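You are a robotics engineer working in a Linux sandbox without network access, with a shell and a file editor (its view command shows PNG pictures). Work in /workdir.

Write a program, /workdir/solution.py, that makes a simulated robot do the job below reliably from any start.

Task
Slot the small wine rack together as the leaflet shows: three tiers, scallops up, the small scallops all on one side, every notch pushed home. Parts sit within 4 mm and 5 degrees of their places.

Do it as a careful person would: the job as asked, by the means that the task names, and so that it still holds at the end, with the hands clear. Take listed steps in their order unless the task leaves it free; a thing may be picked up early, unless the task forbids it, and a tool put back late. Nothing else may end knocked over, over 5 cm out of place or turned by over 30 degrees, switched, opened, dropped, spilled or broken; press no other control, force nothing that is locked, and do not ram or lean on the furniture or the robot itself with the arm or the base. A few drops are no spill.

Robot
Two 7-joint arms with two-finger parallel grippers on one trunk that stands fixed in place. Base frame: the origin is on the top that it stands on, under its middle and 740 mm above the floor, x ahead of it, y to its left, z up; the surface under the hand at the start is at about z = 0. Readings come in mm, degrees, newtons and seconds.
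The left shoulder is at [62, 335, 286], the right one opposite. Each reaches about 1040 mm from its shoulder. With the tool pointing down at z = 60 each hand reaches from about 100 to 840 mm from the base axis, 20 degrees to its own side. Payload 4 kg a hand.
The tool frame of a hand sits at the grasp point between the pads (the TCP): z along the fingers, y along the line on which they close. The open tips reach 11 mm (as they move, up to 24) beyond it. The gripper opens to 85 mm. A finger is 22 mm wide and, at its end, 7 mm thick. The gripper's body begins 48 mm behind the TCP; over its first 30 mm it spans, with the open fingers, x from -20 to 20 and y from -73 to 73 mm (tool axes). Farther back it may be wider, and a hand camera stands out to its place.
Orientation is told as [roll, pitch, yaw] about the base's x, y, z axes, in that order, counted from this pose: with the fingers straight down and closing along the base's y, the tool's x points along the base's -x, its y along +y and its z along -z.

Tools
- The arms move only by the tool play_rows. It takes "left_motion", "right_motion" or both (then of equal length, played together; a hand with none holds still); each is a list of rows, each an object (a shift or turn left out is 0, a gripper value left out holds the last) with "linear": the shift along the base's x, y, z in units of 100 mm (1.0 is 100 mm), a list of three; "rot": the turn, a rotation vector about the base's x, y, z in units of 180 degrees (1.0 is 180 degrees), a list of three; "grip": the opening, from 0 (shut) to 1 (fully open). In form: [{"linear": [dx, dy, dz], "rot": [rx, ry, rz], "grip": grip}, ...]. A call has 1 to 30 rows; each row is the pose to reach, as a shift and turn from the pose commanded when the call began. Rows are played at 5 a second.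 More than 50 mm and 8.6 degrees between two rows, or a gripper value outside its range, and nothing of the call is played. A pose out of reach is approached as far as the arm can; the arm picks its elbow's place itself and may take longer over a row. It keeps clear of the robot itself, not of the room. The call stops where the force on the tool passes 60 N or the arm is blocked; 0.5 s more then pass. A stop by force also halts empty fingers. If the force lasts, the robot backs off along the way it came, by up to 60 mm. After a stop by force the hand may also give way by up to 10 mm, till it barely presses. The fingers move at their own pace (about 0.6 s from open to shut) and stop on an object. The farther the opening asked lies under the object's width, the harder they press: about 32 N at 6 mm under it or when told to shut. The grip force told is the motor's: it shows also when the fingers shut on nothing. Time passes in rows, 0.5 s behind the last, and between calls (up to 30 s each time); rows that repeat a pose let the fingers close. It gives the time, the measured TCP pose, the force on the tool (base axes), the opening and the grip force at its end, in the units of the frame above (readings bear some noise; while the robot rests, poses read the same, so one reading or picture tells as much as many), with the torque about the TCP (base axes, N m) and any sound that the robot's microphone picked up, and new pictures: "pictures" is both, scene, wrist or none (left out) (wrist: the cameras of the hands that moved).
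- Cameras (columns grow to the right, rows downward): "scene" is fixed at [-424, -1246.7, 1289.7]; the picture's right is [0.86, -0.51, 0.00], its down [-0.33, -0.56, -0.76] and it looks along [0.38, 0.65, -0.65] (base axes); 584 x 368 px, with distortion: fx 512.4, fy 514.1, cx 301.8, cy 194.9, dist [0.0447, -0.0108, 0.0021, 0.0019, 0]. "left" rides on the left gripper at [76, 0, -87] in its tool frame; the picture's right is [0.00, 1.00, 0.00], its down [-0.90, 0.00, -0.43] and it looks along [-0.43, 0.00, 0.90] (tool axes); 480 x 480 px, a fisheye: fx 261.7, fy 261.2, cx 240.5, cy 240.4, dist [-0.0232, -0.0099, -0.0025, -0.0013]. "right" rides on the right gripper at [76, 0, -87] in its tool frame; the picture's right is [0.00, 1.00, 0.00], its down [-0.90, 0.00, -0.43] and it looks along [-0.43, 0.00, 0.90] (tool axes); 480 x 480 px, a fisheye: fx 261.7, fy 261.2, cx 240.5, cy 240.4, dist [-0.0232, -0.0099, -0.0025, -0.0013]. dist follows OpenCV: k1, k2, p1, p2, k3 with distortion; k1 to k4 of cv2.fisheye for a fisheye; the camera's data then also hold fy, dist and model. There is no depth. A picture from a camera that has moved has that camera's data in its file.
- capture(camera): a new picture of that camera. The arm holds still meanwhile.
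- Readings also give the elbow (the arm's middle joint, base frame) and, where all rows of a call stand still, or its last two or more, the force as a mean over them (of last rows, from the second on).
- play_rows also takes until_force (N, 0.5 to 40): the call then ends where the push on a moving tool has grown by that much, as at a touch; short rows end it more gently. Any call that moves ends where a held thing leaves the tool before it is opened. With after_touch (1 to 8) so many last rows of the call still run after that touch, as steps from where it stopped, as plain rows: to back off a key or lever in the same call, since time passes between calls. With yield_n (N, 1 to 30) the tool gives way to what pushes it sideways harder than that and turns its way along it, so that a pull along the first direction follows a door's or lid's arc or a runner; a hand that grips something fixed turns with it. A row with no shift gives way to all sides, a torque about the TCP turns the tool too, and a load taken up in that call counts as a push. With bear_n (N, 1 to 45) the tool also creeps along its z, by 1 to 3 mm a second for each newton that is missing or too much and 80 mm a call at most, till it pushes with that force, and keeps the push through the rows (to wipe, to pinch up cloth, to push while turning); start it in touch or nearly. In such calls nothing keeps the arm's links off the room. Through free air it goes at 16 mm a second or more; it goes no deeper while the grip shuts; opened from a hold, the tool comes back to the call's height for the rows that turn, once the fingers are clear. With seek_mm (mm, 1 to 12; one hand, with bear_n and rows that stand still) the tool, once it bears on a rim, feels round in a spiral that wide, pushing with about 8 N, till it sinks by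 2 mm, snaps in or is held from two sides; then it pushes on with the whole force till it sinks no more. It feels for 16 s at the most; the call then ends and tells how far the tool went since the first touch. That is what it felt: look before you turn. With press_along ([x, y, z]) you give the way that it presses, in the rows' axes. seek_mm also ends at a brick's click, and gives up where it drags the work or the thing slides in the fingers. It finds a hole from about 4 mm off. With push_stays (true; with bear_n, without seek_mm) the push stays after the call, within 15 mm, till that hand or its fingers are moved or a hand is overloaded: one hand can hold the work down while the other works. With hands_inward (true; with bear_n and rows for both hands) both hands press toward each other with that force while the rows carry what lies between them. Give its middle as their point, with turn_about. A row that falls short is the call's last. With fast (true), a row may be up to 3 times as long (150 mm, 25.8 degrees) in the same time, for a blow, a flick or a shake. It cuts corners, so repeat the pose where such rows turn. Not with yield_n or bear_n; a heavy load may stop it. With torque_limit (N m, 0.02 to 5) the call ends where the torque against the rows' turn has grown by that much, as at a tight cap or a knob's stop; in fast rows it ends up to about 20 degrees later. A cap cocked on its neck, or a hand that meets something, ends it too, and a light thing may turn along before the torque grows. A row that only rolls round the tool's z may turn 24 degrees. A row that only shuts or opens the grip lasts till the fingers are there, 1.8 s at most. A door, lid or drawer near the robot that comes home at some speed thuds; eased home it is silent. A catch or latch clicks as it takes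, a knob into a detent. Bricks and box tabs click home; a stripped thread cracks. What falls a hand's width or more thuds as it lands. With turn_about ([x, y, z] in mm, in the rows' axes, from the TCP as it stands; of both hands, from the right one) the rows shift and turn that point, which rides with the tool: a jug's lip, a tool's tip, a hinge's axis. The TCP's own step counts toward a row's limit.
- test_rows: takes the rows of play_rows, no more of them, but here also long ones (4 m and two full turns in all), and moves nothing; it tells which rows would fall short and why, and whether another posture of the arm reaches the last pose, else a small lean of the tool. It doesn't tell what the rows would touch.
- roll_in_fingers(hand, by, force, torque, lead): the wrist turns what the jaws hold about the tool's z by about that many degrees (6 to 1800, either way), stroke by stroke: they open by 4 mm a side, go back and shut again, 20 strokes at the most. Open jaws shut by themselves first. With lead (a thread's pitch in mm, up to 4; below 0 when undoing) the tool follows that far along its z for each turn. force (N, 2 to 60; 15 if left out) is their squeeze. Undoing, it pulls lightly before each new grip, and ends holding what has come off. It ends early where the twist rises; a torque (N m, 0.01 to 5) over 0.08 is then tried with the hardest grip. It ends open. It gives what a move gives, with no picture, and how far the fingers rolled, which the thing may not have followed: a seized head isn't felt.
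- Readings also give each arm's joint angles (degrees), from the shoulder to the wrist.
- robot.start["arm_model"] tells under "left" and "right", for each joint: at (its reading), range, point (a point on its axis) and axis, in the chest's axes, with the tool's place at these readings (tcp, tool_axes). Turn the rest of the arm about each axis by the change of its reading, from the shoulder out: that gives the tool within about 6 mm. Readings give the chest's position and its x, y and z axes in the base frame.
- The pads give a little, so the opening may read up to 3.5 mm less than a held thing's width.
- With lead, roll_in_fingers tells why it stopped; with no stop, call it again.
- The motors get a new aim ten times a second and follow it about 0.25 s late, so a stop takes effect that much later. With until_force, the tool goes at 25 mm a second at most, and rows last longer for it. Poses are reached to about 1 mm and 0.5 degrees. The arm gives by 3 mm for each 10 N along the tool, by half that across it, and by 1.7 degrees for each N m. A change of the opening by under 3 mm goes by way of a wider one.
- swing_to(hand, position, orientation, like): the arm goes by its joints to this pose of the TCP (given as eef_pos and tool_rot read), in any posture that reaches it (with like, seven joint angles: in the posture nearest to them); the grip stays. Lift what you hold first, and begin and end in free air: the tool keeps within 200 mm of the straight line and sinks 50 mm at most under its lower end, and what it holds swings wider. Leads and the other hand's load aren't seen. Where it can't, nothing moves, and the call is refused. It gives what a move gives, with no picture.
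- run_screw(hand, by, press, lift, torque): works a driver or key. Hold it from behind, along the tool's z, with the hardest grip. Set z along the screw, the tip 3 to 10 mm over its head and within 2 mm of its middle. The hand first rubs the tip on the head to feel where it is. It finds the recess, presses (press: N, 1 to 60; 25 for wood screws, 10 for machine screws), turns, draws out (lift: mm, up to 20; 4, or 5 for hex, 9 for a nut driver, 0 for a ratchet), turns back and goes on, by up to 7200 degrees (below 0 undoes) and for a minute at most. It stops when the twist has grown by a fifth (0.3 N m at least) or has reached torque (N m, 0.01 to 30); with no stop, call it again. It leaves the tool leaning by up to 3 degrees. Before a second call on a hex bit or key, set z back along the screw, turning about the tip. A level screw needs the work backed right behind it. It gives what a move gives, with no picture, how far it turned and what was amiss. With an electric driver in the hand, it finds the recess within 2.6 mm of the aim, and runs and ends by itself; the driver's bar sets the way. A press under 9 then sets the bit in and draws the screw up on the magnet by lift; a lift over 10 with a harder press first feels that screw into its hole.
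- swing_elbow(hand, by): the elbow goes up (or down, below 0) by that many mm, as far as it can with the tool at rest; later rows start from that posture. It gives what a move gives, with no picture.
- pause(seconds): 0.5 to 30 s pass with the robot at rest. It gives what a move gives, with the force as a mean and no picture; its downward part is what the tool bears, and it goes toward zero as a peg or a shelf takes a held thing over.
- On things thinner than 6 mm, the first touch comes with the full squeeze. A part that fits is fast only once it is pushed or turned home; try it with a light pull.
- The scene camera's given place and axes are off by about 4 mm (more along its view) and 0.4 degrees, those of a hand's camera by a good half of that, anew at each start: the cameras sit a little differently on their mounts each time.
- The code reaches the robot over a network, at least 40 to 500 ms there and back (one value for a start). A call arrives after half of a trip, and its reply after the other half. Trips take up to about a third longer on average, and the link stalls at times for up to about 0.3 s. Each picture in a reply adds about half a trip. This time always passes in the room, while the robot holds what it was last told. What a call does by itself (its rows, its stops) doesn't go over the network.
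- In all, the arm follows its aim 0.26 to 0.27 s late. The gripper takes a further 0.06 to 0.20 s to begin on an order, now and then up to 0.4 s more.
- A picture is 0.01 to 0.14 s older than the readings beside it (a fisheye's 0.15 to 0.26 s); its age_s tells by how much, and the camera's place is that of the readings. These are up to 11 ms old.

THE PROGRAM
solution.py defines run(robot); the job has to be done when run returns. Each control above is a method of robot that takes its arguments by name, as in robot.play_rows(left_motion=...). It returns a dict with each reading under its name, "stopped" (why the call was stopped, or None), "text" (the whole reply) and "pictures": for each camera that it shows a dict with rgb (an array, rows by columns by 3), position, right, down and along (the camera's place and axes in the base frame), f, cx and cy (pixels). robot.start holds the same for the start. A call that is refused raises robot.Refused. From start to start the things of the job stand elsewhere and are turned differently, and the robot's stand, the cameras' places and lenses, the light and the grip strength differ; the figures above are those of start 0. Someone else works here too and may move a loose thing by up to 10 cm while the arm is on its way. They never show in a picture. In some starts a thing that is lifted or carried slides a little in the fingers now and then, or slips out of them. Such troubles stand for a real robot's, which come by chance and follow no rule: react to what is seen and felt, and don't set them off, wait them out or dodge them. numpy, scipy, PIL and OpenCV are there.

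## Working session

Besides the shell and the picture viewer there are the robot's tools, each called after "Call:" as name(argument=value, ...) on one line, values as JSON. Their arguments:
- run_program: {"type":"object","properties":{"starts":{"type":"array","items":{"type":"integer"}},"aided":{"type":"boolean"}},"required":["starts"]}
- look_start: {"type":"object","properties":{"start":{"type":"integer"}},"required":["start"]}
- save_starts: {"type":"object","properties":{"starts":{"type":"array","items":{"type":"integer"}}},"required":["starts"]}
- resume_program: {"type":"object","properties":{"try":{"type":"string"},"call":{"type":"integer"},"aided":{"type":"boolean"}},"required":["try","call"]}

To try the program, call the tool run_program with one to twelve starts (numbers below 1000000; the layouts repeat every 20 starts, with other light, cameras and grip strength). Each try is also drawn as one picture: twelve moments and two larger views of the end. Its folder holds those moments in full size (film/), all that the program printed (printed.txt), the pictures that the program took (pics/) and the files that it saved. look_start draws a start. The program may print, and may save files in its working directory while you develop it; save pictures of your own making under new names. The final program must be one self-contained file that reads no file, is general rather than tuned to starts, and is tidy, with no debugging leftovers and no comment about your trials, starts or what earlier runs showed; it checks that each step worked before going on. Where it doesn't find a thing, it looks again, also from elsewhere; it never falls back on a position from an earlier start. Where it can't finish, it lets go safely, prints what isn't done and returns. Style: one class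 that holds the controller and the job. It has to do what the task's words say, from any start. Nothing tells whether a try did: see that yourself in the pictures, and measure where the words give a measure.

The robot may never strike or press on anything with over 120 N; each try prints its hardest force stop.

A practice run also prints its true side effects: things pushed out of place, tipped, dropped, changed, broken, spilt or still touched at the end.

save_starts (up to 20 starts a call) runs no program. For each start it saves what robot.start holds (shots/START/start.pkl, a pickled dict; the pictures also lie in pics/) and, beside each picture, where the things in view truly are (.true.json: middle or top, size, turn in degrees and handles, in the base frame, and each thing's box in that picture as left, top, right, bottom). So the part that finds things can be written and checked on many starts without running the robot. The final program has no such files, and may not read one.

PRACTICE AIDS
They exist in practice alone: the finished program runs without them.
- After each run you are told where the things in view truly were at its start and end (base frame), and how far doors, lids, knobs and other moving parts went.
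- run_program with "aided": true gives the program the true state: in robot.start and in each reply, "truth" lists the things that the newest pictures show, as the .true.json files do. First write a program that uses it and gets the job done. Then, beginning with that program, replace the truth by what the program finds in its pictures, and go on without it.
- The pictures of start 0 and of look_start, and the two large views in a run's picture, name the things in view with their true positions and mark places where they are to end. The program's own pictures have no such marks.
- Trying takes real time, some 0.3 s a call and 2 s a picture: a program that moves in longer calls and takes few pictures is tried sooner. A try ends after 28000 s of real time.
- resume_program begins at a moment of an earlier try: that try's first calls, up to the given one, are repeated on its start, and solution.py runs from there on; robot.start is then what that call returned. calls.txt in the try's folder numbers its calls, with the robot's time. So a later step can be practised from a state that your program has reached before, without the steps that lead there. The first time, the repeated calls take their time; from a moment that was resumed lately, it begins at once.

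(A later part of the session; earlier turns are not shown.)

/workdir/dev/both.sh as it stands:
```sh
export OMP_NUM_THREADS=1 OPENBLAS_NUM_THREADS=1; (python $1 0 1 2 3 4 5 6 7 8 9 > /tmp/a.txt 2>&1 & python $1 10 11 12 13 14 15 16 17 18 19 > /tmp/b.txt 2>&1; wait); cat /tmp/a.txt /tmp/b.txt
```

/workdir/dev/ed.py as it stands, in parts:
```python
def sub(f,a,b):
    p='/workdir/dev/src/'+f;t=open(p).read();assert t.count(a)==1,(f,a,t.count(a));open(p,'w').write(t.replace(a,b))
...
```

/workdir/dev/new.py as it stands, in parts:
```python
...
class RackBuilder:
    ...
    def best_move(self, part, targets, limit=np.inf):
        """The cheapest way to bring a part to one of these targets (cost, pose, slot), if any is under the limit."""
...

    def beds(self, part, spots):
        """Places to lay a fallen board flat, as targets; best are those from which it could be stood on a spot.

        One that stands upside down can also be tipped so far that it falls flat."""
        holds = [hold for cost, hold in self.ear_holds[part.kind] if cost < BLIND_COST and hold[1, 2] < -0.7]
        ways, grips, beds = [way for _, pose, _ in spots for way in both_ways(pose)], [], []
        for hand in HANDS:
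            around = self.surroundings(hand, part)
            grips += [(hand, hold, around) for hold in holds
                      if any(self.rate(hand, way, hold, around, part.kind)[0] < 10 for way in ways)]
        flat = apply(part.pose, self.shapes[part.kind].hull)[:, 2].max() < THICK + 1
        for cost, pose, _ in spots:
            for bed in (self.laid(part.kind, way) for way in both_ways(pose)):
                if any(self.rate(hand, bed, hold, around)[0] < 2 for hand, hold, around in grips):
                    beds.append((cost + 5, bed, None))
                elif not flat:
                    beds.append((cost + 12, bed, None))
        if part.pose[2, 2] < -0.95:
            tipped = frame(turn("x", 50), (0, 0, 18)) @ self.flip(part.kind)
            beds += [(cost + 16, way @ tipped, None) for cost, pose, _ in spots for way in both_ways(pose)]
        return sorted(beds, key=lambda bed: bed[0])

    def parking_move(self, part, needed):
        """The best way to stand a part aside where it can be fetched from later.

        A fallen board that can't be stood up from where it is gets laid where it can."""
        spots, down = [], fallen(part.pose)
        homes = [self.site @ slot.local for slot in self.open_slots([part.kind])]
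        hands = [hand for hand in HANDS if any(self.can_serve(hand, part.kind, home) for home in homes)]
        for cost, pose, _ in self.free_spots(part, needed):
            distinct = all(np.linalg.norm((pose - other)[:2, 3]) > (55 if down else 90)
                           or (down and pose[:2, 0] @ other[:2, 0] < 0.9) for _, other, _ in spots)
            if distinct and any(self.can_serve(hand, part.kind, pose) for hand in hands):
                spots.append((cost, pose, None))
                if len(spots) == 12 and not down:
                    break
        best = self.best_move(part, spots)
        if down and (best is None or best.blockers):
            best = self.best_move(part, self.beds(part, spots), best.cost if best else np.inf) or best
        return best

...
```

```bash
cd /workdir/dev; python - <<'E'
from ed import sub
sub('40_plan.py','''    def beds(self, part, spots):
        """Places to lay a fallen board flat, as targets; best are those from which it could be stood on a spot.

        One that stands upside down can also be tipped so far that it falls flat."""''','''    def beds(self, part, spots, in_the_way):
        """Places to lay a fallen board flat, as targets; best are those from which it could be stood on a spot.

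        Others serve if it isn't flat yet or is in the way.  One that stands upside down can be tipped till it falls."""''')
sub('40_plan.py','elif not flat:','elif in_the_way or not flat:')
sub('40_plan.py','''            best = self.best_move(part, self.beds(part, spots), best.cost if best else np.inf) or best
''','''            best = self.best_move(part, self.beds(part, spots, bool(needed)), best.cost if best else np.inf) or best
''')
E
python build.py; cp ../solution.py new.py; python plansim.py 7:2 2>&1 | head -30
```

```text
1800 lines
0 foot right [279.   3.   0.] -> [ 422. -110.    0.] 90 [0. 0. 1.] slot 3.0
1 neck left [ 246. -129.    0.] -> [480. 251.   0.] 90 [0. 0. 1.] PARK 2.6
DROP 1 neck [293. -35.   9.] 37 [0. 1. 0.]
2 neck left [293. -35.   9.] -> [525. 346.   9.] 45 [0. 1. 0.] PARK 28.3
3 foot left [ 322. -252.    0.] -> [ 198. -110.    0.] -90 [0. 0. 1.] slot 5.4
4 bottle left [300.  57.   0.] -> [ 310. -188.   12.] 0 [0. 0. 1.] slot 2.0
5 neck left [525. 346.   9.] -> [542. 251.   9.] -90 [0. 1. 0.] PARK 20.9
6 neck right [542. 251.   9.] -> [ 480. -629.    0.] 180 [0. 0. 1.] PARK 28.6
7 neck right [262. 201.   0.] -> [310. -32.  12.] 0 [0. 0. 1.] slot 4.6
8 side right [ 314. -455.    0.] -> [ 198. -110.   34.] 90 [0. 0. 1.] slot 5.1
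9 side right [ 257. -328.    0.] -> [ 422. -110.   34.] -90 [0. 0. 1.] slot 5.4
10 bottle right [250. 140.   0.] -> [ 310. -188.  114.] 0 [0. 0. 1.] slot 3.2
11 neck right [ 480. -629.    0.] -> [310. -32. 114.] 0 [0. 0. 1.] slot 7.0
12 side right [ 301. -375.    0.] -> [ 422. -110.  136.] 90 [0. 0. 1.] slot 4.3
13 side right [ 272. -568.    0.] -> [ 198. -110.  136.] 90 [0. 0. 1.] slot 6.5
14 bottle left [270. 295.   0.] -> [ 310. -188.  216.] 180 [0. 0. 1.] slot 7.4
15 neck left [314. 410.   0.] -> [310. -32. 216.] 0 [0. 0. 1.] slot 7.4
7 2 ok .Db..bR......... 1 neck [293. -35.   9.] 37 [0. 1. 0.] 5s
```

```bash
cd /workdir/dev; (SEEDS='range(8,24)' nohup bash both.sh plansim.py > /tmp/plansim.out 2>&1 &) ; sleep 1
```

```text
(no output)
```

Call:
run_program(starts=[116,125,126,127,128,129,130,131,132,133,134,135])

```text
start 116: the program ran to its end; ended at 493 s after 213 calls; force stops 0; side effects: none; picture: runs/034_start116/film.png
truly, at the start (base frame, mm): low foot middle [281.0, 304.0, 17.0], turned -12.0 degrees; low foot middle [259.0, 142.0, 17.0], turned 176.0 degrees; neck rail middle [255.0, 392.0, 22.0], turned -1.0 degrees; bottle rail middle [320.0, 435.0, 22.0], turned 0.0 degrees; tall side middle [201.0, 75.0, 51.0], turned 5.0 degrees; tall side middle [181.0, -112.0, 51.0], turned -2.0 degrees; neck rail middle [315.0, 480.0, 22.0], turned -5.0 degrees; bottle rail middle [340.0, 579.0, 22.0], turned -5.0 degrees; tall side middle [251.0, -53.0, 51.0], turned 11.0 degrees; tall side middle [308.0, -192.0, 51.0], turned 17.0 degrees; neck rail middle [334.0, 717.0, 22.0], turned 8.0 degrees; bottle rail middle [336.0, 638.0, 22.0], turned 1.0 degrees; leaflet middle [585.0, 225.0, 133.0], turned -93.0 degrees
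truly, at the end (base frame, mm): low foot middle [422.0, 150.0, 17.0], turned 90.0 degrees; low foot middle [198.0, 150.0, 17.0], turned 90.0 degrees; neck rail middle [310.0, 228.0, 34.0], turned 0.0 degrees; bottle rail middle [310.0, 72.0, 34.0], turned 0.0 degrees; tall side middle [198.0, 150.0, 85.0], turned 90.0 degrees; tall side middle [422.0, 149.0, 187.0], turned -90.0 degrees; neck rail middle [310.0, 228.0, 136.0], turned 0.0 degrees; bottle rail middle [310.0, 72.0, 136.0], turned 0.0 degrees; tall side middle [422.0, 150.0, 85.0], turned 90.0 degrees; tall side middle [198.0, 150.0, 187.0], turned 90.0 degrees; neck rail middle [310.0, 228.0, 238.0], turned 0.0 degrees; bottle rail middle [310.0, 71.0, 238.0], turned 0.0 degrees; hanging loop middle [360.0, -520.0, 27.0], turned -90.0 degrees; brass crown middle [380.0, -600.0, 12.0], turned -90.0 degrees; candle sleeve middle [288.0, -587.0, 29.0], turned -90.0 degrees; brass column middle [380.0, -690.0, 41.0], turned -90.0 degrees
The rack is complete.

start 125: the program ran to its end; ended at 474 s after 192 calls; force stops 0; side effects: none; picture: runs/034_start125/film.png
truly, at the start (base frame, mm): low foot middle [323.0, 180.0, 17.0], turned 178.0 degrees; low foot middle [376.0, 99.0, 17.0], turned -1.0 degrees; neck rail middle [273.0, 257.0, 22.0], turned 17.0 degrees; bottle rail middle [320.0, 335.0, 22.0], turned 0.0 degrees; tall side middle [326.0, -28.0, 51.0], turned 20.0 degrees; tall side middle [277.0, -119.0, 51.0], turned -13.0 degrees; neck rail middle [298.0, 380.0, 22.0], turned -4.0 degrees; bottle rail middle [335.0, 429.0, 22.0], turned 2.0 degrees; tall side middle [272.0, -239.0, 51.0], turned 26.0 degrees; tall side middle [301.0, -368.0, 51.0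], turned -28.0 degrees; neck rail middle [409.0, 473.0, 22.0], turned 1.0 degrees; bottle rail middle [285.0, 557.0, 22.0], turned -167.0 degrees; leaflet middle [601.0, 193.0, 133.0], turned -91.0 degrees
truly, at the end (base frame, mm): low foot middle [202.0, 101.0, 17.0], turned 105.0 degrees; low foot middle [419.0, 158.0, 17.0], turned -75.0 degrees; neck rail middle [291.0, 204.0, 34.0], turned 15.0 degrees; bottle rail middle [331.0, 54.0, 34.0], turned 15.0 degrees; tall side middle [419.0, 157.0, 85.0], turned 105.0 degrees; tall side middle [203.0, 100.0, 85.0], turned -75.0 degrees; neck rail middle [291.0, 204.0, 136.0], turned 15.0 degrees; bottle rail middle [331.0, 53.0, 238.0], turned 15.0 degrees; tall side middle [420.0, 157.0, 187.0], turned -75.0 degrees; tall side middle [203.0, 100.0, 187.0], turned 105.0 degrees; neck rail middle [291.0, 204.0, 238.0], turned 15.0 degrees; bottle rail middle [331.0, 53.0, 136.0], turned -165.0 degrees; hanging loop middle [360.0, -620.0, 27.0], turned -90.0 degrees; brass crown middle [380.0, -700.0, 12.0], turned -90.0 degrees; candle sleeve middle [288.0, -687.0, 29.0], turned -90.0 degrees; candle sleeve middle [222.0, -654.0, 29.0], turned -90.0 degrees
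The rack is complete.

start 126: the program ran to its end; ended at 579 s after 285 calls; force stops 0; side effects: none; picture: runs/034_start126/film.png
truly, at the start (base frame, mm): low foot middle [245.0, -138.0, 17.0], turned 176.0 degrees; low foot middle [244.0, -249.0, 17.0], turned -9.0 degrees; neck rail middle [284.0, 27.0, 22.0], turned -3.0 degrees; bottle rail middle [359.0, 74.0, 22.0], turned 1.0 degrees; tall side middle [221.0, -386.0, 51.0], turned 0.0 degrees; tall side middle [356.0, -476.0, 51.0], turned -1.0 degrees; neck rail middle [313.0, 122.0, 22.0], turned 0.0 degrees; bottle rail middle [376.0, 179.0, 22.0], turned -7.0 degrees; tall side middle [326.0, -524.0, 51.0], turned -2.0 degrees; tall side middle [292.0, -594.0, 51.0], turned 4.0 degrees; neck rail middle [334.0, 238.0, 22.0], turned 2.0 degrees; bottle rail middle [349.0, 354.0, 22.0], turned 169.0 degrees; leaflet middle [583.0, -261.0, 133.0], turned -91.0 degrees
truly, at the end (base frame, mm): low foot middle [411.0, -141.0, 17.0], turned 90.0 degrees; low foot middle [187.0, -139.0, 17.0], turned 90.0 degrees; neck rail middle [299.0, -62.0, 34.0], turned 0.0 degrees; bottle rail middle [299.0, -218.0, 34.0], turned 0.0 degrees; tall side middle [411.0, -142.0, 85.0], turned 90.0 degrees; tall side middle [187.0, -139.0, 85.0], turned 90.0 degrees; neck rail middle [299.0, -62.0, 136.0], turned 0.0 degrees; bottle rail middle [300.0, -218.0, 136.0], turned 0.0 degrees; tall side middle [187.0, -139.0, 187.0], turned 90.0 degrees; tall side middle [411.0, -141.0, 187.0], turned 90.0 degrees; neck rail middle [299.0, -62.0, 238.0], turned 0.0 degrees; bottle rail middle [299.0, -218.0, 238.0], turned 180.0 degrees; leaflet middle [583.0, -261.0, 133.0], turned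 -91.0 degrees
The rack is complete.

start 127: the program ran to its end; ended at 553 s after 243 calls; force stops 0; side effects: none; picture: runs/034_start127/film.png
truly, at the start (base frame, mm): low foot middle [279.0, 3.0, 17.0], turned -172.0 degrees; low foot middle [321.0, -252.0, 17.0], turned -3.0 degrees; neck rail middle [246.0, -129.0, 22.0], turned 39.0 degrees; bottle rail middle [250.0, 140.0, 22.0], turned 2.0 degrees; tall side middle [257.0, -329.0, 51.0], turned -3.0 degrees; tall side middle [301.0, -375.0, 51.0], turned 2.0 degrees; neck rail middle [262.0, 201.0, 22.0], turned -5.0 degrees; bottle rail middle [300.0, 57.0, 22.0], turned -177.0 degrees; tall side middle [314.0, -456.0, 51.0], turned 2.0 degrees; tall side middle [272.0, -569.0, 51.0], turned 31.0 degrees; neck rail middle [314.0, 410.0, 22.0], turned 12.0 degrees; bottle rail middle [270.0, 295.0, 22.0], turned -2.0 degrees; leaflet middle [579.0, -179.0, 133.0], turned -92.0 degrees
truly, at the end (base frame, mm): low foot middle [422.0, -111.0, 17.0], turned -90.0 degrees; low foot middle [198.0, -108.0, 17.0], turned -90.0 degrees; neck rail middle [311.0, -32.0, 136.0], turned 180.0 degrees; bottle rail middle [310.0, -188.0, 136.0], turned 0.0 degrees; tall side middle [423.0, -111.0, 85.0], turned -90.0 degrees; tall side middle [423.0, -110.0, 187.0], turned 90.0 degrees; neck rail middle [311.0, -32.0, 34.0], turned -1.0 degrees; bottle rail middle [310.0, -188.0, 34.0], turned 179.0 degrees; tall side middle [199.0, -108.0, 85.0], turned 90.0 degrees; tall side middle [199.0, -108.0, 187.0], turned 90.0 degrees; neck rail middle [311.0, -31.0, 238.0], turned -1.0 degrees; bottle rail middle [310.0, -188.0, 238.0], turned 179.0 degrees; leaflet middle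 [579.0, -179.0, 133.0], turned -92.0 degrees; hanging loop middle [360.0, -820.0, 27.0], turned -90.0 degrees
The rack is complete.

start 128: the program ran to its end; ended at 461 s after 217 calls; force stops 0; side effects: none; picture: runs/034_start128/film.png
truly, at the start (base frame, mm): low foot middle [259.0, -40.0, 17.0], turned 42.0 degrees; low foot middle [215.0, -164.0, 17.0], turned 14.0 degrees; neck rail middle [335.0, 115.0, 22.0], turned 13.0 degrees; bottle rail middle [320.0, 185.0, 22.0], turned 0.0 degrees; tall side middle [337.0, -248.0, 51.0], turned -4.0 degrees; tall side middle [221.0, -328.0, 51.0], turned 19.0 degrees; neck rail middle [407.0, 238.0, 22.0], turned -2.0 degrees; bottle rail middle [335.0, 289.0, 22.0], turned 1.0 degrees; tall side middle [307.0, -421.0, 51.0], turned 5.0 degrees; tall side middle [233.0, -496.0, 51.0], turned 5.0 degrees; neck rail middle [339.0, 342.0, 22.0], turned -2.0 degrees; bottle rail middle [324.0, 458.0, 22.0], turned -151.0 degrees; leaflet middle [572.0, -158.0, 133.0], turned -93.0 degrees
truly, at the end (base frame, mm): low foot middle [413.0, -61.0, 17.0], turned 90.0 degrees; low foot middle [189.0, -62.0, 17.0], turned 90.0 degrees; neck rail middle [300.0, 16.0, 34.0], turned 0.0 degrees; bottle rail middle [301.0, -140.0, 34.0], turned 0.0 degrees; tall side middle [188.0, -62.0, 85.0], turned -90.0 degrees; tall side middle [413.0, -61.0, 187.0], turned 90.0 degrees; neck rail middle [301.0, 16.0, 136.0], turned 0.0 degrees; bottle rail middle [301.0, -140.0, 136.0], turned 0.0 degrees; tall side middle [413.0, -61.0, 85.0], turned 90.0 degrees; tall side middle [189.0, -63.0, 187.0], turned 90.0 degrees; neck rail middle [301.0, 16.0, 238.0], turned 0.0 degrees; bottle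 rail middle [301.0, -140.0, 238.0], turned -180.0 degrees; hanging loop middle [360.0, -770.0, 27.0], turned -90.0 degrees; leaflet middle [572.0, -158.0, 133.0], turned -93.0 degrees
The rack is complete.

start 129: the program ran to its end; ended at 547 s after 217 calls; force stops 0; side effects: none; picture: runs/034_start129/film.png
truly, at the start (base frame, mm): low foot middle [311.0, 110.0, 17.0], turned -172.0 degrees; low foot middle [226.0, -49.0, 17.0], turned 110.0 degrees; neck rail middle [236.0, 186.0, 22.0], turned 173.0 degrees; bottle rail middle [297.0, 241.0, 22.0], turned -2.0 degrees; tall side middle [331.0, -212.0, 51.0], turned -19.0 degrees; tall side middle [291.0, -286.0, 51.0], turned 4.0 degrees; neck rail middle [412.0, 284.0, 22.0], turned -2.0 degrees; bottle rail middle [372.0, 353.0, 22.0], turned 1.0 degrees; tall side middle [272.0, -352.0, 51.0], turned 11.0 degrees; tall side middle [208.0, -459.0, 51.0], turned 24.0 degrees; neck rail middle [341.0, 419.0, 22.0], turned 1.0 degrees; bottle rail middle [337.0, 519.0, 22.0], turned -18.0 degrees; leaflet middle [571.0, -32.0, 133.0], turned -90.0 degrees
truly, at the end (base frame, mm): low foot middle [412.0, 12.0, 17.0], turned -90.0 degrees; low foot middle [187.0, 10.0, 17.0], turned 90.0 degrees; neck rail middle [300.0, 89.0, 34.0], turned -180.0 degrees; bottle rail middle [300.0, -67.0, 34.0], turned 0.0 degrees; tall side middle [188.0, 10.0, 85.0], turned -90.0 degrees; tall side middle [412.0, 12.0, 85.0], turned 90.0 degrees; neck rail middle [300.0, 89.0, 136.0], turned 0.0 degrees; bottle rail middle [300.0, -67.0, 136.0], turned 0.0 degrees; tall side middle [412.0, 11.0, 187.0], turned 90.0 degrees; tall side middle [188.0, 10.0, 187.0], turned 90.0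 degrees; neck rail middle [300.0, 89.0, 238.0], turned 0.0 degrees; bottle rail middle [300.0, -68.0, 238.0], turned 0.0 degrees; hanging loop middle [360.0, -720.0, 27.0], turned -90.0 degrees; brass crown middle [380.0, -800.0, 12.0], turned -90.0 degrees; candle sleeve middle [288.0, -787.0, 29.0], turned -90.0 degrees; candle sleeve middle [222.0, -754.0, 29.0], turned -90.0 degrees
The rack is complete.

start 130: the program ran to its end; ended at 514 s after 253 calls; force stops 0; side effects: none; picture: runs/034_start130/film.png
truly, at the start (base frame, mm): low foot middle [383.0, -1.0, 17.0], turned 8.0 degrees; low foot middle [234.0, -169.0, 17.0], turned -31.0 degrees; neck rail middle [354.0, 88.0, 22.0], turned 0.0 degrees; bottle rail middle [265.0, 161.0, 22.0], turned -164.0 degrees; tall side middle [274.0, -361.0, 51.0], turned -2.0 degrees; tall side middle [252.0, -317.0, 51.0], turned 3.0 degrees; neck rail middle [357.0, 419.0, 22.0], turned 162.0 degrees; bottle rail middle [320.0, 235.0, 22.0], turned 0.0 degrees; tall side middle [357.0, -414.0, 51.0], turned -1.0 degrees; tall side middle [236.0, -559.0, 51.0], turned 1.0 degrees; neck rail middle [394.0, 285.0, 22.0], turned 7.0 degrees; bottle rail middle [330.0, 340.0, 22.0], turned -1.0 degrees; leaflet middle [619.0, -100.0, 133.0], turned -90.0 degrees
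truly, at the end (base frame, mm): low foot middle [421.0, -71.0, 17.0], turned 90.0 degrees; low foot middle [197.0, -71.0, 17.0], turned -90.0 degrees; neck rail middle [309.0, 7.0, 34.0], turned 0.0 degrees; bottle rail middle [309.0, -149.0, 34.0], turned -180.0 degrees; tall side middle [421.0, -71.0, 85.0], turned -90.0 degrees; tall side middle [421.0, -72.0, 187.0], turned 90.0 degrees; neck rail middle [309.0, 7.0, 238.0], turned 180.0 degrees; bottle rail middle [309.0, -149.0, 136.0], turned 0.0 degrees; tall side middle [197.0, -71.0, 85.0], turned 90.0 degrees; tall side middle [197.0, -71.0, 187.0], turned 90.0 degrees; neck rail middle [309.0, 7.0, 136.0], turned 0.0 degrees; bottle rail middle [309.0, -150.0, 238.0], turned 0.0 degrees; hanging loop middle [360.0, -820.0, 27.0], turned -90.0 degrees
The rack is complete.

start 131: the program ran to its end; ended at 984 s after 374 calls; force stops 0; side effects: none; picture: runs/034_start131/film.png
truly, at the start (base frame, mm): low foot middle [318.0, 53.0, 17.0], turned 178.0 degrees; low foot middle [285.0, -168.0, 17.0], turned 15.0 degrees; neck rail middle [260.0, -42.0, 22.0], turned -19.0 degrees; bottle rail middle [324.0, 200.0, 22.0], turned -162.0 degrees; tall side middle [299.0, -247.0, 51.0], turned 5.0 degrees; tall side middle [386.0, -317.0, 51.0], turned -1.0 degrees; neck rail middle [389.0, 509.0, 22.0], turned 170.0 degrees; bottle rail middle [422.0, 318.0, 22.0], turned -170.0 degrees; tall side middle [329.0, -383.0, 51.0], turned 0.0 degrees; tall side middle [384.0, -457.0, 51.0], turned 15.0 degrees; neck rail middle [383.0, 379.0, 22.0], turned 0.0 degrees; bottle rail middle [293.0, 430.0, 22.0], turned 173.0 degrees; leaflet middle [593.0, 16.0, 133.0],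 turned -89.0 degrees
truly, at the end (base frame, mm): low foot middle [422.0, 1.0, 17.0], turned 89.0 degrees; low foot middle [198.0, 2.0, 17.0], turned -91.0 degrees; neck rail middle [312.0, 80.0, 34.0], turned 0.0 degrees; bottle rail middle [309.0, -76.0, 34.0], turned 180.0 degrees; tall side middle [423.0, 1.0, 187.0], turned 89.0 degrees; tall side middle [198.0, 2.0, 85.0], turned 89.0 degrees; neck rail middle [312.0, 80.0, 136.0], turned 180.0 degrees; bottle rail middle [309.0, -76.0, 136.0], turned 180.0 degrees; tall side middle [422.0, 1.0, 85.0], turned 89.0 degrees; tall side middle [199.0, 3.0, 187.0], turned 89.0 degrees; neck rail middle [312.0, 80.0, 238.0], turned 0.0 degrees; bottle rail middle [309.0, -76.0, 238.0], turned 180.0 degrees; hanging loop middle [360.0, -720.0, 27.0], turned -90.0 degrees; brass crown middle [380.0, -800.0, 12.0], turned -90.0 degrees; candle sleeve middle [288.0, -787.0, 29.0], turned -90.0 degrees; candle sleeve middle [222.0, -754.0, 29.0], turned -90.0 degrees
The rack is complete.

start 132: the program ran to its end; ended at 526 s after 261 calls; force stops 0; side effects: none; picture: runs/034_start132/film.png
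truly, at the start (base frame, mm): low foot middle [298.0, -96.0, 17.0], turned -172.0 degrees; low foot middle [328.0, -160.0, 17.0], turned -6.0 degrees; neck rail middle [298.0, -35.0, 22.0], turned -179.0 degrees; bottle rail middle [301.0, 73.0, 22.0], turned -14.0 degrees; tall side middle [231.0, -236.0, 51.0], turned 9.0 degrees; tall side middle [359.0, -306.0, 51.0], turned -1.0 degrees; neck rail middle [255.0, 217.0, 22.0], turned 22.0 degrees; bottle rail middle [426.0, 332.0, 22.0], turned 179.0 degrees; tall side middle [318.0, -368.0, 51.0], turned -13.0 degrees; tall side middle [315.0, -461.0, 51.0], turned 4.0 degrees; neck rail middle [305.0, 409.0, 22.0], turned -6.0 degrees; bottle rail middle [332.0, 518.0, 22.0], turned 154.0 degrees; leaflet middle [606.0, 54.0, 133.0], turned -87.0 degrees
truly, at the end (base frame, mm): low foot middle [203.0, -31.0, 17.0], turned -104.0 degrees; low foot middle [419.0, -89.0, 17.0], turned 76.0 degrees; neck rail middle [331.0, 16.0, 136.0], turned -15.0 degrees; bottle rail middle [292.0, -136.0, 34.0], turned -15.0 degrees; tall side middle [420.0, -89.0, 85.0], turned 76.0 degrees; tall side middle [203.0, -31.0, 85.0], turned 76.0 degrees; neck rail middle [331.0, 15.0, 34.0], turned -15.0 degrees; bottle rail middle [292.0, -136.0, 136.0], turned 165.0 degrees; tall side middle [203.0, -31.0, 187.0], turned 76.0 degrees; tall side middle [420.0, -88.0, 187.0], turned 76.0 degrees; neck rail middle [331.0, 16.0, 238.0], turned -15.0 degrees; bottle rail middle [292.0, -136.0, 238.0], turned 165.0 degrees; hanging loop middle [360.0, -720.0, 27.0], turned -90.0 degrees; brass crown middle [380.0, -800.0, 12.0], turned -90.0 degrees; candle sleeve middle [288.0, -787.0, 29.0], turned -90.0 degrees; candle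 sleeve middle [222.0, -754.0, 29.0], turned -90.0 degrees
The rack is complete.

start 133: the program ran to its end; ended at 479 s after 225 calls; force stops 0; side effects: none; picture: runs/034_start133/film.png
truly, at the start (base frame, mm): low foot middle [338.0, 191.0, 17.0], turned -8.0 degrees; low foot middle [371.0, -75.0, 17.0], turned 18.0 degrees; neck rail middle [193.0, 93.0, 22.0], turned -170.0 degrees; bottle rail middle [318.0, 343.0, 22.0], turned -180.0 degrees; tall side middle [219.0, -155.0, 51.0], turned 6.0 degrees; tall side middle [340.0, -211.0, 51.0], turned -3.0 degrees; neck rail middle [355.0, 627.0, 22.0], turned 24.0 degrees; bottle rail middle [316.0, 429.0, 22.0], turned -3.0 degrees; tall side middle [324.0, -264.0, 51.0], turned -7.0 degrees; tall side middle [366.0, -352.0, 51.0], turned -16.0 degrees; neck rail middle [240.0, 479.0, 22.0], turned 2.0 degrees; bottle rail middle [332.0, 527.0, 22.0], turned -2.0 degrees; leaflet middle [605.0, 131.0, 133.0], turned -88.0 degrees
truly, at the end (base frame, mm): low foot middle [199.0, 60.0, 17.0], turned -90.0 degrees; low foot middle [423.0, 57.0, 17.0], turned 90.0 degrees; neck rail middle [311.0, 136.0, 34.0], turned 179.0 degrees; bottle rail middle [311.0, -20.0, 34.0], turned 179.0 degrees; tall side middle [423.0, 57.0, 85.0], turned 90.0 degrees; tall side middle [199.0, 59.0, 85.0], turned -90.0 degrees; neck rail middle [311.0, 136.0, 238.0], turned -1.0 degrees; bottle rail middle [311.0, -20.0, 136.0], turned -1.0 degrees; tall side middle [199.0, 59.0, 187.0], turned 90.0 degrees; tall side middle [423.0, 57.0, 187.0], turned 90.0 degrees; neck rail middle [311.0, 136.0, 136.0], turned -1.0 degrees; bottle rail middle [311.0, -20.0, 238.0], turned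 -1.0 degrees; hanging loop middle [360.0, -620.0, 27.0], turned -90.0 degrees; brass crown middle [380.0, -700.0, 12.0], turned -90.0 degrees; candle sleeve middle [288.0, -687.0, 29.0], turned -90.0 degrees; candle sleeve middle [222.0, -654.0, 29.0], turned -90.0 degrees
The rack is complete.

start 134: the program ran to its end; ended at 537 s after 258 calls; force stops 0; side effects: none; picture: runs/034_start134/film.png
truly, at the start (base frame, mm): low foot middle [340.0, 125.0, 17.0], turned -179.0 degrees; low foot middle [294.0, 42.0, 17.0], turned 172.0 degrees; neck rail middle [277.0, 350.0, 22.0], turned -154.0 degrees; bottle rail middle [345.0, 224.0, 22.0], turned 8.0 degrees; tall side middle [354.0, -51.0, 51.0], turned 7.0 degrees; tall side middle [354.0, -112.0, 51.0], turned -6.0 degrees; neck rail middle [222.0, 461.0, 22.0], turned 6.0 degrees; bottle rail middle [304.0, 529.0, 22.0], turned -180.0 degrees; tall side middle [319.0, -171.0, 51.0], turned -5.0 degrees; tall side middle [287.0, -243.0, 51.0], turned 8.0 degrees; neck rail middle [234.0, 586.0, 22.0], turned 5.0 degrees; bottle rail middle [230.0, 706.0, 22.0], turned -30.0 degrees; leaflet middle [619.0, 200.0, 133.0], turned -90.0 degrees
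truly, at the end (base frame, mm): low foot middle [418.0, 168.0, 17.0], turned 105.0 degrees; low foot middle [202.0, 110.0, 17.0], turned 105.0 degrees; neck rail middle [290.0, 214.0, 34.0], turned -165.0 degrees; bottle rail middle [331.0, 63.0, 136.0], turned 15.0 degrees; tall side middle [419.0, 167.0, 85.0], turned -75.0 degrees; tall side middle [202.0, 109.0, 85.0], turned -75.0 degrees; neck rail middle [290.0, 213.0, 136.0], turned 15.0 degrees; bottle rail middle [331.0, 63.0, 34.0], turned -165.0 degrees; tall side middle [419.0, 167.0, 187.0], turned -75.0 degrees; tall side middle [203.0, 109.0, 187.0], turned -75.0 degrees; neck rail middle [290.0, 213.0, 238.0], turned 15.0 degrees; bottle rail middle [331.0, 62.0, 238.0], turned 15.0 degrees; hanging loop middle [360.0, -520.0, 27.0], turned -90.0 degrees; brass crown middle [380.0, -600.0, 12.0], turned -90.0 degrees; candle sleeve middle [288.0, -587.0, 29.0], turned -90.0 degrees; brass column middle [380.0, -690.0, 41.0], turned -90.0 degrees
The rack is complete.

start 135: the program ran to its end; ended at 616 s after 279 calls; force stops 0; side effects: none; picture: runs/034_start135/film.png
truly, at the start (base frame, mm): low foot middle [220.0, 43.0, 17.0], turned -104.0 degrees; low foot middle [358.0, -139.0, 17.0], turned 153.0 degrees; neck rail middle [270.0, 185.0, 22.0], turned 0.0 degrees; bottle rail middle [361.0, 499.0, 22.0], turned -176.0 degrees; tall side middle [333.0, -249.0, 51.0], turned -11.0 degrees; tall side middle [256.0, -324.0, 51.0], turned 3.0 degrees; neck rail middle [273.0, 259.0, 22.0], turned 162.0 degrees; bottle rail middle [270.0, 335.0, 22.0], turned 0.0 degrees; tall side middle [303.0, -383.0, 51.0], turned 3.0 degrees; tall side middle [256.0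, -443.0, 51.0], turned -5.0 degrees; neck rail middle [280.0, 385.0, 22.0], turned -4.0 degrees; bottle rail middle [245.0, 442.0, 22.0], turned 4.0 degrees; leaflet middle [569.0, 0.0, 133.0], turned -90.0 degrees
truly, at the end (base frame, mm): low foot middle [310.0, 102.0, 17.0], turned -180.0 degrees; low foot middle [310.0, -122.0, 17.0], turned -180.0 degrees; neck rail middle [232.0, -11.0, 34.0], turned -90.0 degrees; bottle rail middle [389.0, -11.0, 136.0], turned 90.0 degrees; tall side middle [310.0, 101.0, 85.0], turned 0.0 degrees; tall side middle [311.0, 101.0, 187.0], turned 0.0 degrees; neck rail middle [233.0, -11.0, 136.0], turned -90.0 degrees; bottle rail middle [388.0, -10.0, 34.0], turned -90.0 degrees; tall side middle [310.0, -123.0, 85.0], turned 0.0 degrees; tall side middle [311.0, -123.0, 187.0], turned 0.0 degrees; neck rail middle [232.0, -11.0, 238.0], turned -90.0 degrees; bottle rail middle [389.0, -11.0, 238.0], turned -90.0 degrees; hanging loop middle [310.0, -720.0, 27.0], turned -90.0 degrees; brass crown middle [330.0, -800.0, 12.0], turned -90.0 degrees
The rack is complete.
```

```bash
cd /workdir/dev; python ev.py 034; python t32.py 034; cat /tmp/a.txt /tmp/b.txt | awk '{print $3}' | sort | uniq -c; grep -v ' ok ' /tmp/a.txt /tmp/b.txt | cut -c1-200; pgrep -f plansim
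```

```text
116 u | S12 | park | u | slide(330.6 side left: [-0.5 -3.4  0.2]) | u | S12 | done 492.8 0
125 u | S12 | u | u | u | u | S12 | done 473.7 0
126 u | S12 | u | STOP(356.1 side right 370.2 stopped in row 12 (right hand): the held thing left the t) | ASTRAY 370.2 right [-167.1  -44.7    0.6   -0.5   -0.6   31.1] [6.0, 0.8, 1.8, 107.7, 0.6, | PUTBACK 370.2 False [ 365.1 -308.7  296.8] | u | S12 | slide(410.6 side right: [ 0.2 -3.  -0.1]) | u | S12 | done 578.8 0
127 u | u | S12 | u | park | u | S12 | done 553.2 0
128 S12 | stuck(137.7 bottle left) | slide(201.5 side right: [ 0.  -4.1  0.1]) | S12 | done 460.8 0
129 S12 | width 0.1 | S12 | S12 | done 546.4 0
130 S12 | touched [  0.7  -0.1 -28.5   0.2   0.    0.1] [-0.3, 0.5, 1.0] | S12 | u | u | u | S12 | done 514.2 0
131 u | S12 | park | slide(82.4 neck right: [ 0.4 -4.9 -0.3]) | u | STOP(114.7 foot left 138.0 stopped in row 1 (left hand): the held thing left the too) | ASTRAY 138.0 left [ 185.2 -107.6   20.5   -0.2    0.1   75.6] [47.0, 50.6, -30.0, 81.6, 27 | PUTBACK 138.0 False [ 305.5 -162.3   69.6] | u | FALLEN foot [ 288.7 -187.1    9. ] [-0. -1.  0.] 0.9 | S11 | FALLEN foot [ 288.6 -187.1    9. ] [0. 1. 0.] 0.85 | S12 | park | park | STOP(255.3 foot right 268.7 stopped in row 1 (right hand): the held thing left the to) | RIGHT 268.7 [0. 0. 0. 0. 0. 0.] 0.4 w 0.0 [  6.7  31.8 -11.7 123.4  -9.1  25.1  96.1] | PUTBACK 268.7 False [ 385.5 -183.8   57.3] | u | FALLEN foot [ 289.2 -187.2    9. ] [-0.  1. -0.] 0.9 | S11 | FALLEN foot [ 289.1 -187.1    9. ] [-0. -1. -0.] 0.83 | S12 | park | RIGHT 381.7 [-0.  -0.6 -1.4  2.2  1.  -0.6] 0.7 w 15.2 [ 43.   34.4  37.8 124.1 -50.7  40. | STOP(344.0 foot right 384.9 stopped in row 9 (right hand): the held thing left the to) | PUTBACK 384.9 False [322.4 -69.1 101.6] | u |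 u | FALLEN foot [ 242.4 -120.5    9. ] [-0.  1.  0.] 0.77 | S11 | FALLEN foot [ 242.2 -120.4    9. ] [ 0.  1. -0.] 0.8 | S12 | park | u | RIGHT 511.4 [ 0.4  0.1 -0.1 -1.5 -0.5  0.2] 0.56 w 15.3 [ 58.4  58.   16.1  68.2 -19.5  85 | RIGHT 517.9 [ 0.2 -3.9 -0.6 -3.   0.1  1. ] 0.58 w 15.3 [ 64.2  41.3 -21.1  85.7  16.7  55 | RIGHT 520.9 [-0.1  0.3  0.   0.8  0.  -0. ] 0.74 w 15.3 [ 38.3  74.3 -40.3  59.6  -8.   83 | S11 | u | S12 | slide(738.4 side right: [  1.  -28.6  -0.4]) | slide(858.4 side right: [ 0.  -9.1  0. ]) | slide(891.5 bottle left: [  0.9 -27.6   0.5]) | slide(922.4 neck left: [  0.4 -26.1   0.1]) | S12 | done 983.5 0
132 u | S12 | park | slide(116.7 foot left: [ -0.8 -23.    0.4]) | slide(248.4 side right: [-0.7 -6.9  0.8]) | slide(381.0 side right: [  0.1 -28.3   0. ]) | stuck(381.0 side right) | S12 | done 526.1 0
133 u | u | S12 | park | slide(266.9 bottle left: [ 0.1 -5.3  0.4]) | u | S12 | done 478.8 0
134 u | S12 | STOP(34.7 foot right 70.9 stopped in row 11 (right hand): the held thing left the to) | ASTRAY 70.9 right [-12.1  10.8 -32.1   0.2  -0.2  -9.6] [58.2, 34.8, -18.0, 99.0, 13.5, 48 | PUTBACK 70.9 False [215.1 103.3 115.3] | u | S12 | slide(102.5 foot right: [-0.7 -3.9  2.7]) | park | slide(226.3 bottle left: [-0.4 -4.4  0.6]) | slide(393.8 side left: [-0.5 -3.1  0.3]) | u | slide(421.5 neck left: [ -0.4 -22.6  -0.1]) | slide(462.8 bottle left: [ 0.  -3.5  0.4]) | u | S12 | done 536.6 0
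135 u | S12 | stuck(37.6 foot right) | stuck(37.6 foot right) | STOP(103.1 foot left 122.6 stopped in row 2 (left hand): the held thing left the too) | ASTRAY 122.6 left [47.6 16.6 16.5 -0.3  0.1 27.6] [50.3, 48.4, -12.7, 81.4, 12.0, 51.3, -3 | PUTBACK 122.6 False [ 357.6 -138.7   62.7] | S12 | stuck(194.7 neck right) | stuck(194.7 neck right) | slide(247.8 bottle left: [-0.4 -3.1  1.1]) | slide(338.5 neck right: [ 0.2 -5.8 -1. ]) | stuck(338.5 neck right) | stuck(338.5 neck right) | stuck(338.5 neck right) | slide(338.5 neck right: [-0.6  2.6  0.3]) | pick?(515.0 neck left 0.76 321) | S12 | done 616.4 0
034_start116 798 least room (230, 437.6) 
034_start125 698 least room (175, 281.3) 
034_start126 445 least room (37, 500.8) 
034_start127 501 least room (37, 529.6) 
034_start128 551 least room (100, 399.0) 
034_start129 605 least room (118, 481.0) 
034_start130 497 least room (55, 22.8) 
034_start131 598 least room (73, 807.7) 
034_start132 603 least room (123, 504.1) 
034_start133 698 least room (148, 424.9) 
034_start134 795 least room (190, 472.7) 
034_start135 597 least room (136, 432.2) 
upright 1191 real minus model room, percentiles [-60.  -9.  -5.  -2.   0.   3.  28.]
slanted 98 real minus model room, percentiles [-5. -5. -4. -3.  0.  2.  5.]
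[[233. 208. 148.   0.   0.]
 [632. 431. 371.   0.   0.]
 [233. 209. 180.   0.   0.]
 [236. 218. 197.   0.   0.]
 [414. 280. 260.   0.   0.]
 [681. 437. 422.   0.   0.]
 [225. 226. 218.   0.   0.]
 [393. 445. 436.   0.   0.]
 [207. 182. 174.   0.   0.]
 [226. 212. 205.   0.   0.]
 [162. 151. 144.   0.   0.]
 [207. 182. 176.   0.   0.]
 [206. 195. 189.   0.   0.]
 [159. 149. 143.   0.   0.]
 [232. 222. 216.   0.   0.]]
      3 FAIL
    317 ok
/tmp/a.txt:0 8 FAIL a board is out of reach or hemmed in D. 0 foot [ 165. -167.    9.] 3 [0. 1. 0.] 3s
/tmp/a.txt:1 16 FAIL a board is out of reach or hemmed in ...D........ 3 bottle [326. 276.   9.] 179 [0. 1. 0.] 37s
/tmp/b.txt:18 16 FAIL a board is out of reach or hemmed in .......Dp.... 7 bottle [383.  57.   9.] -139 [0. 1. 0.] 27s
```

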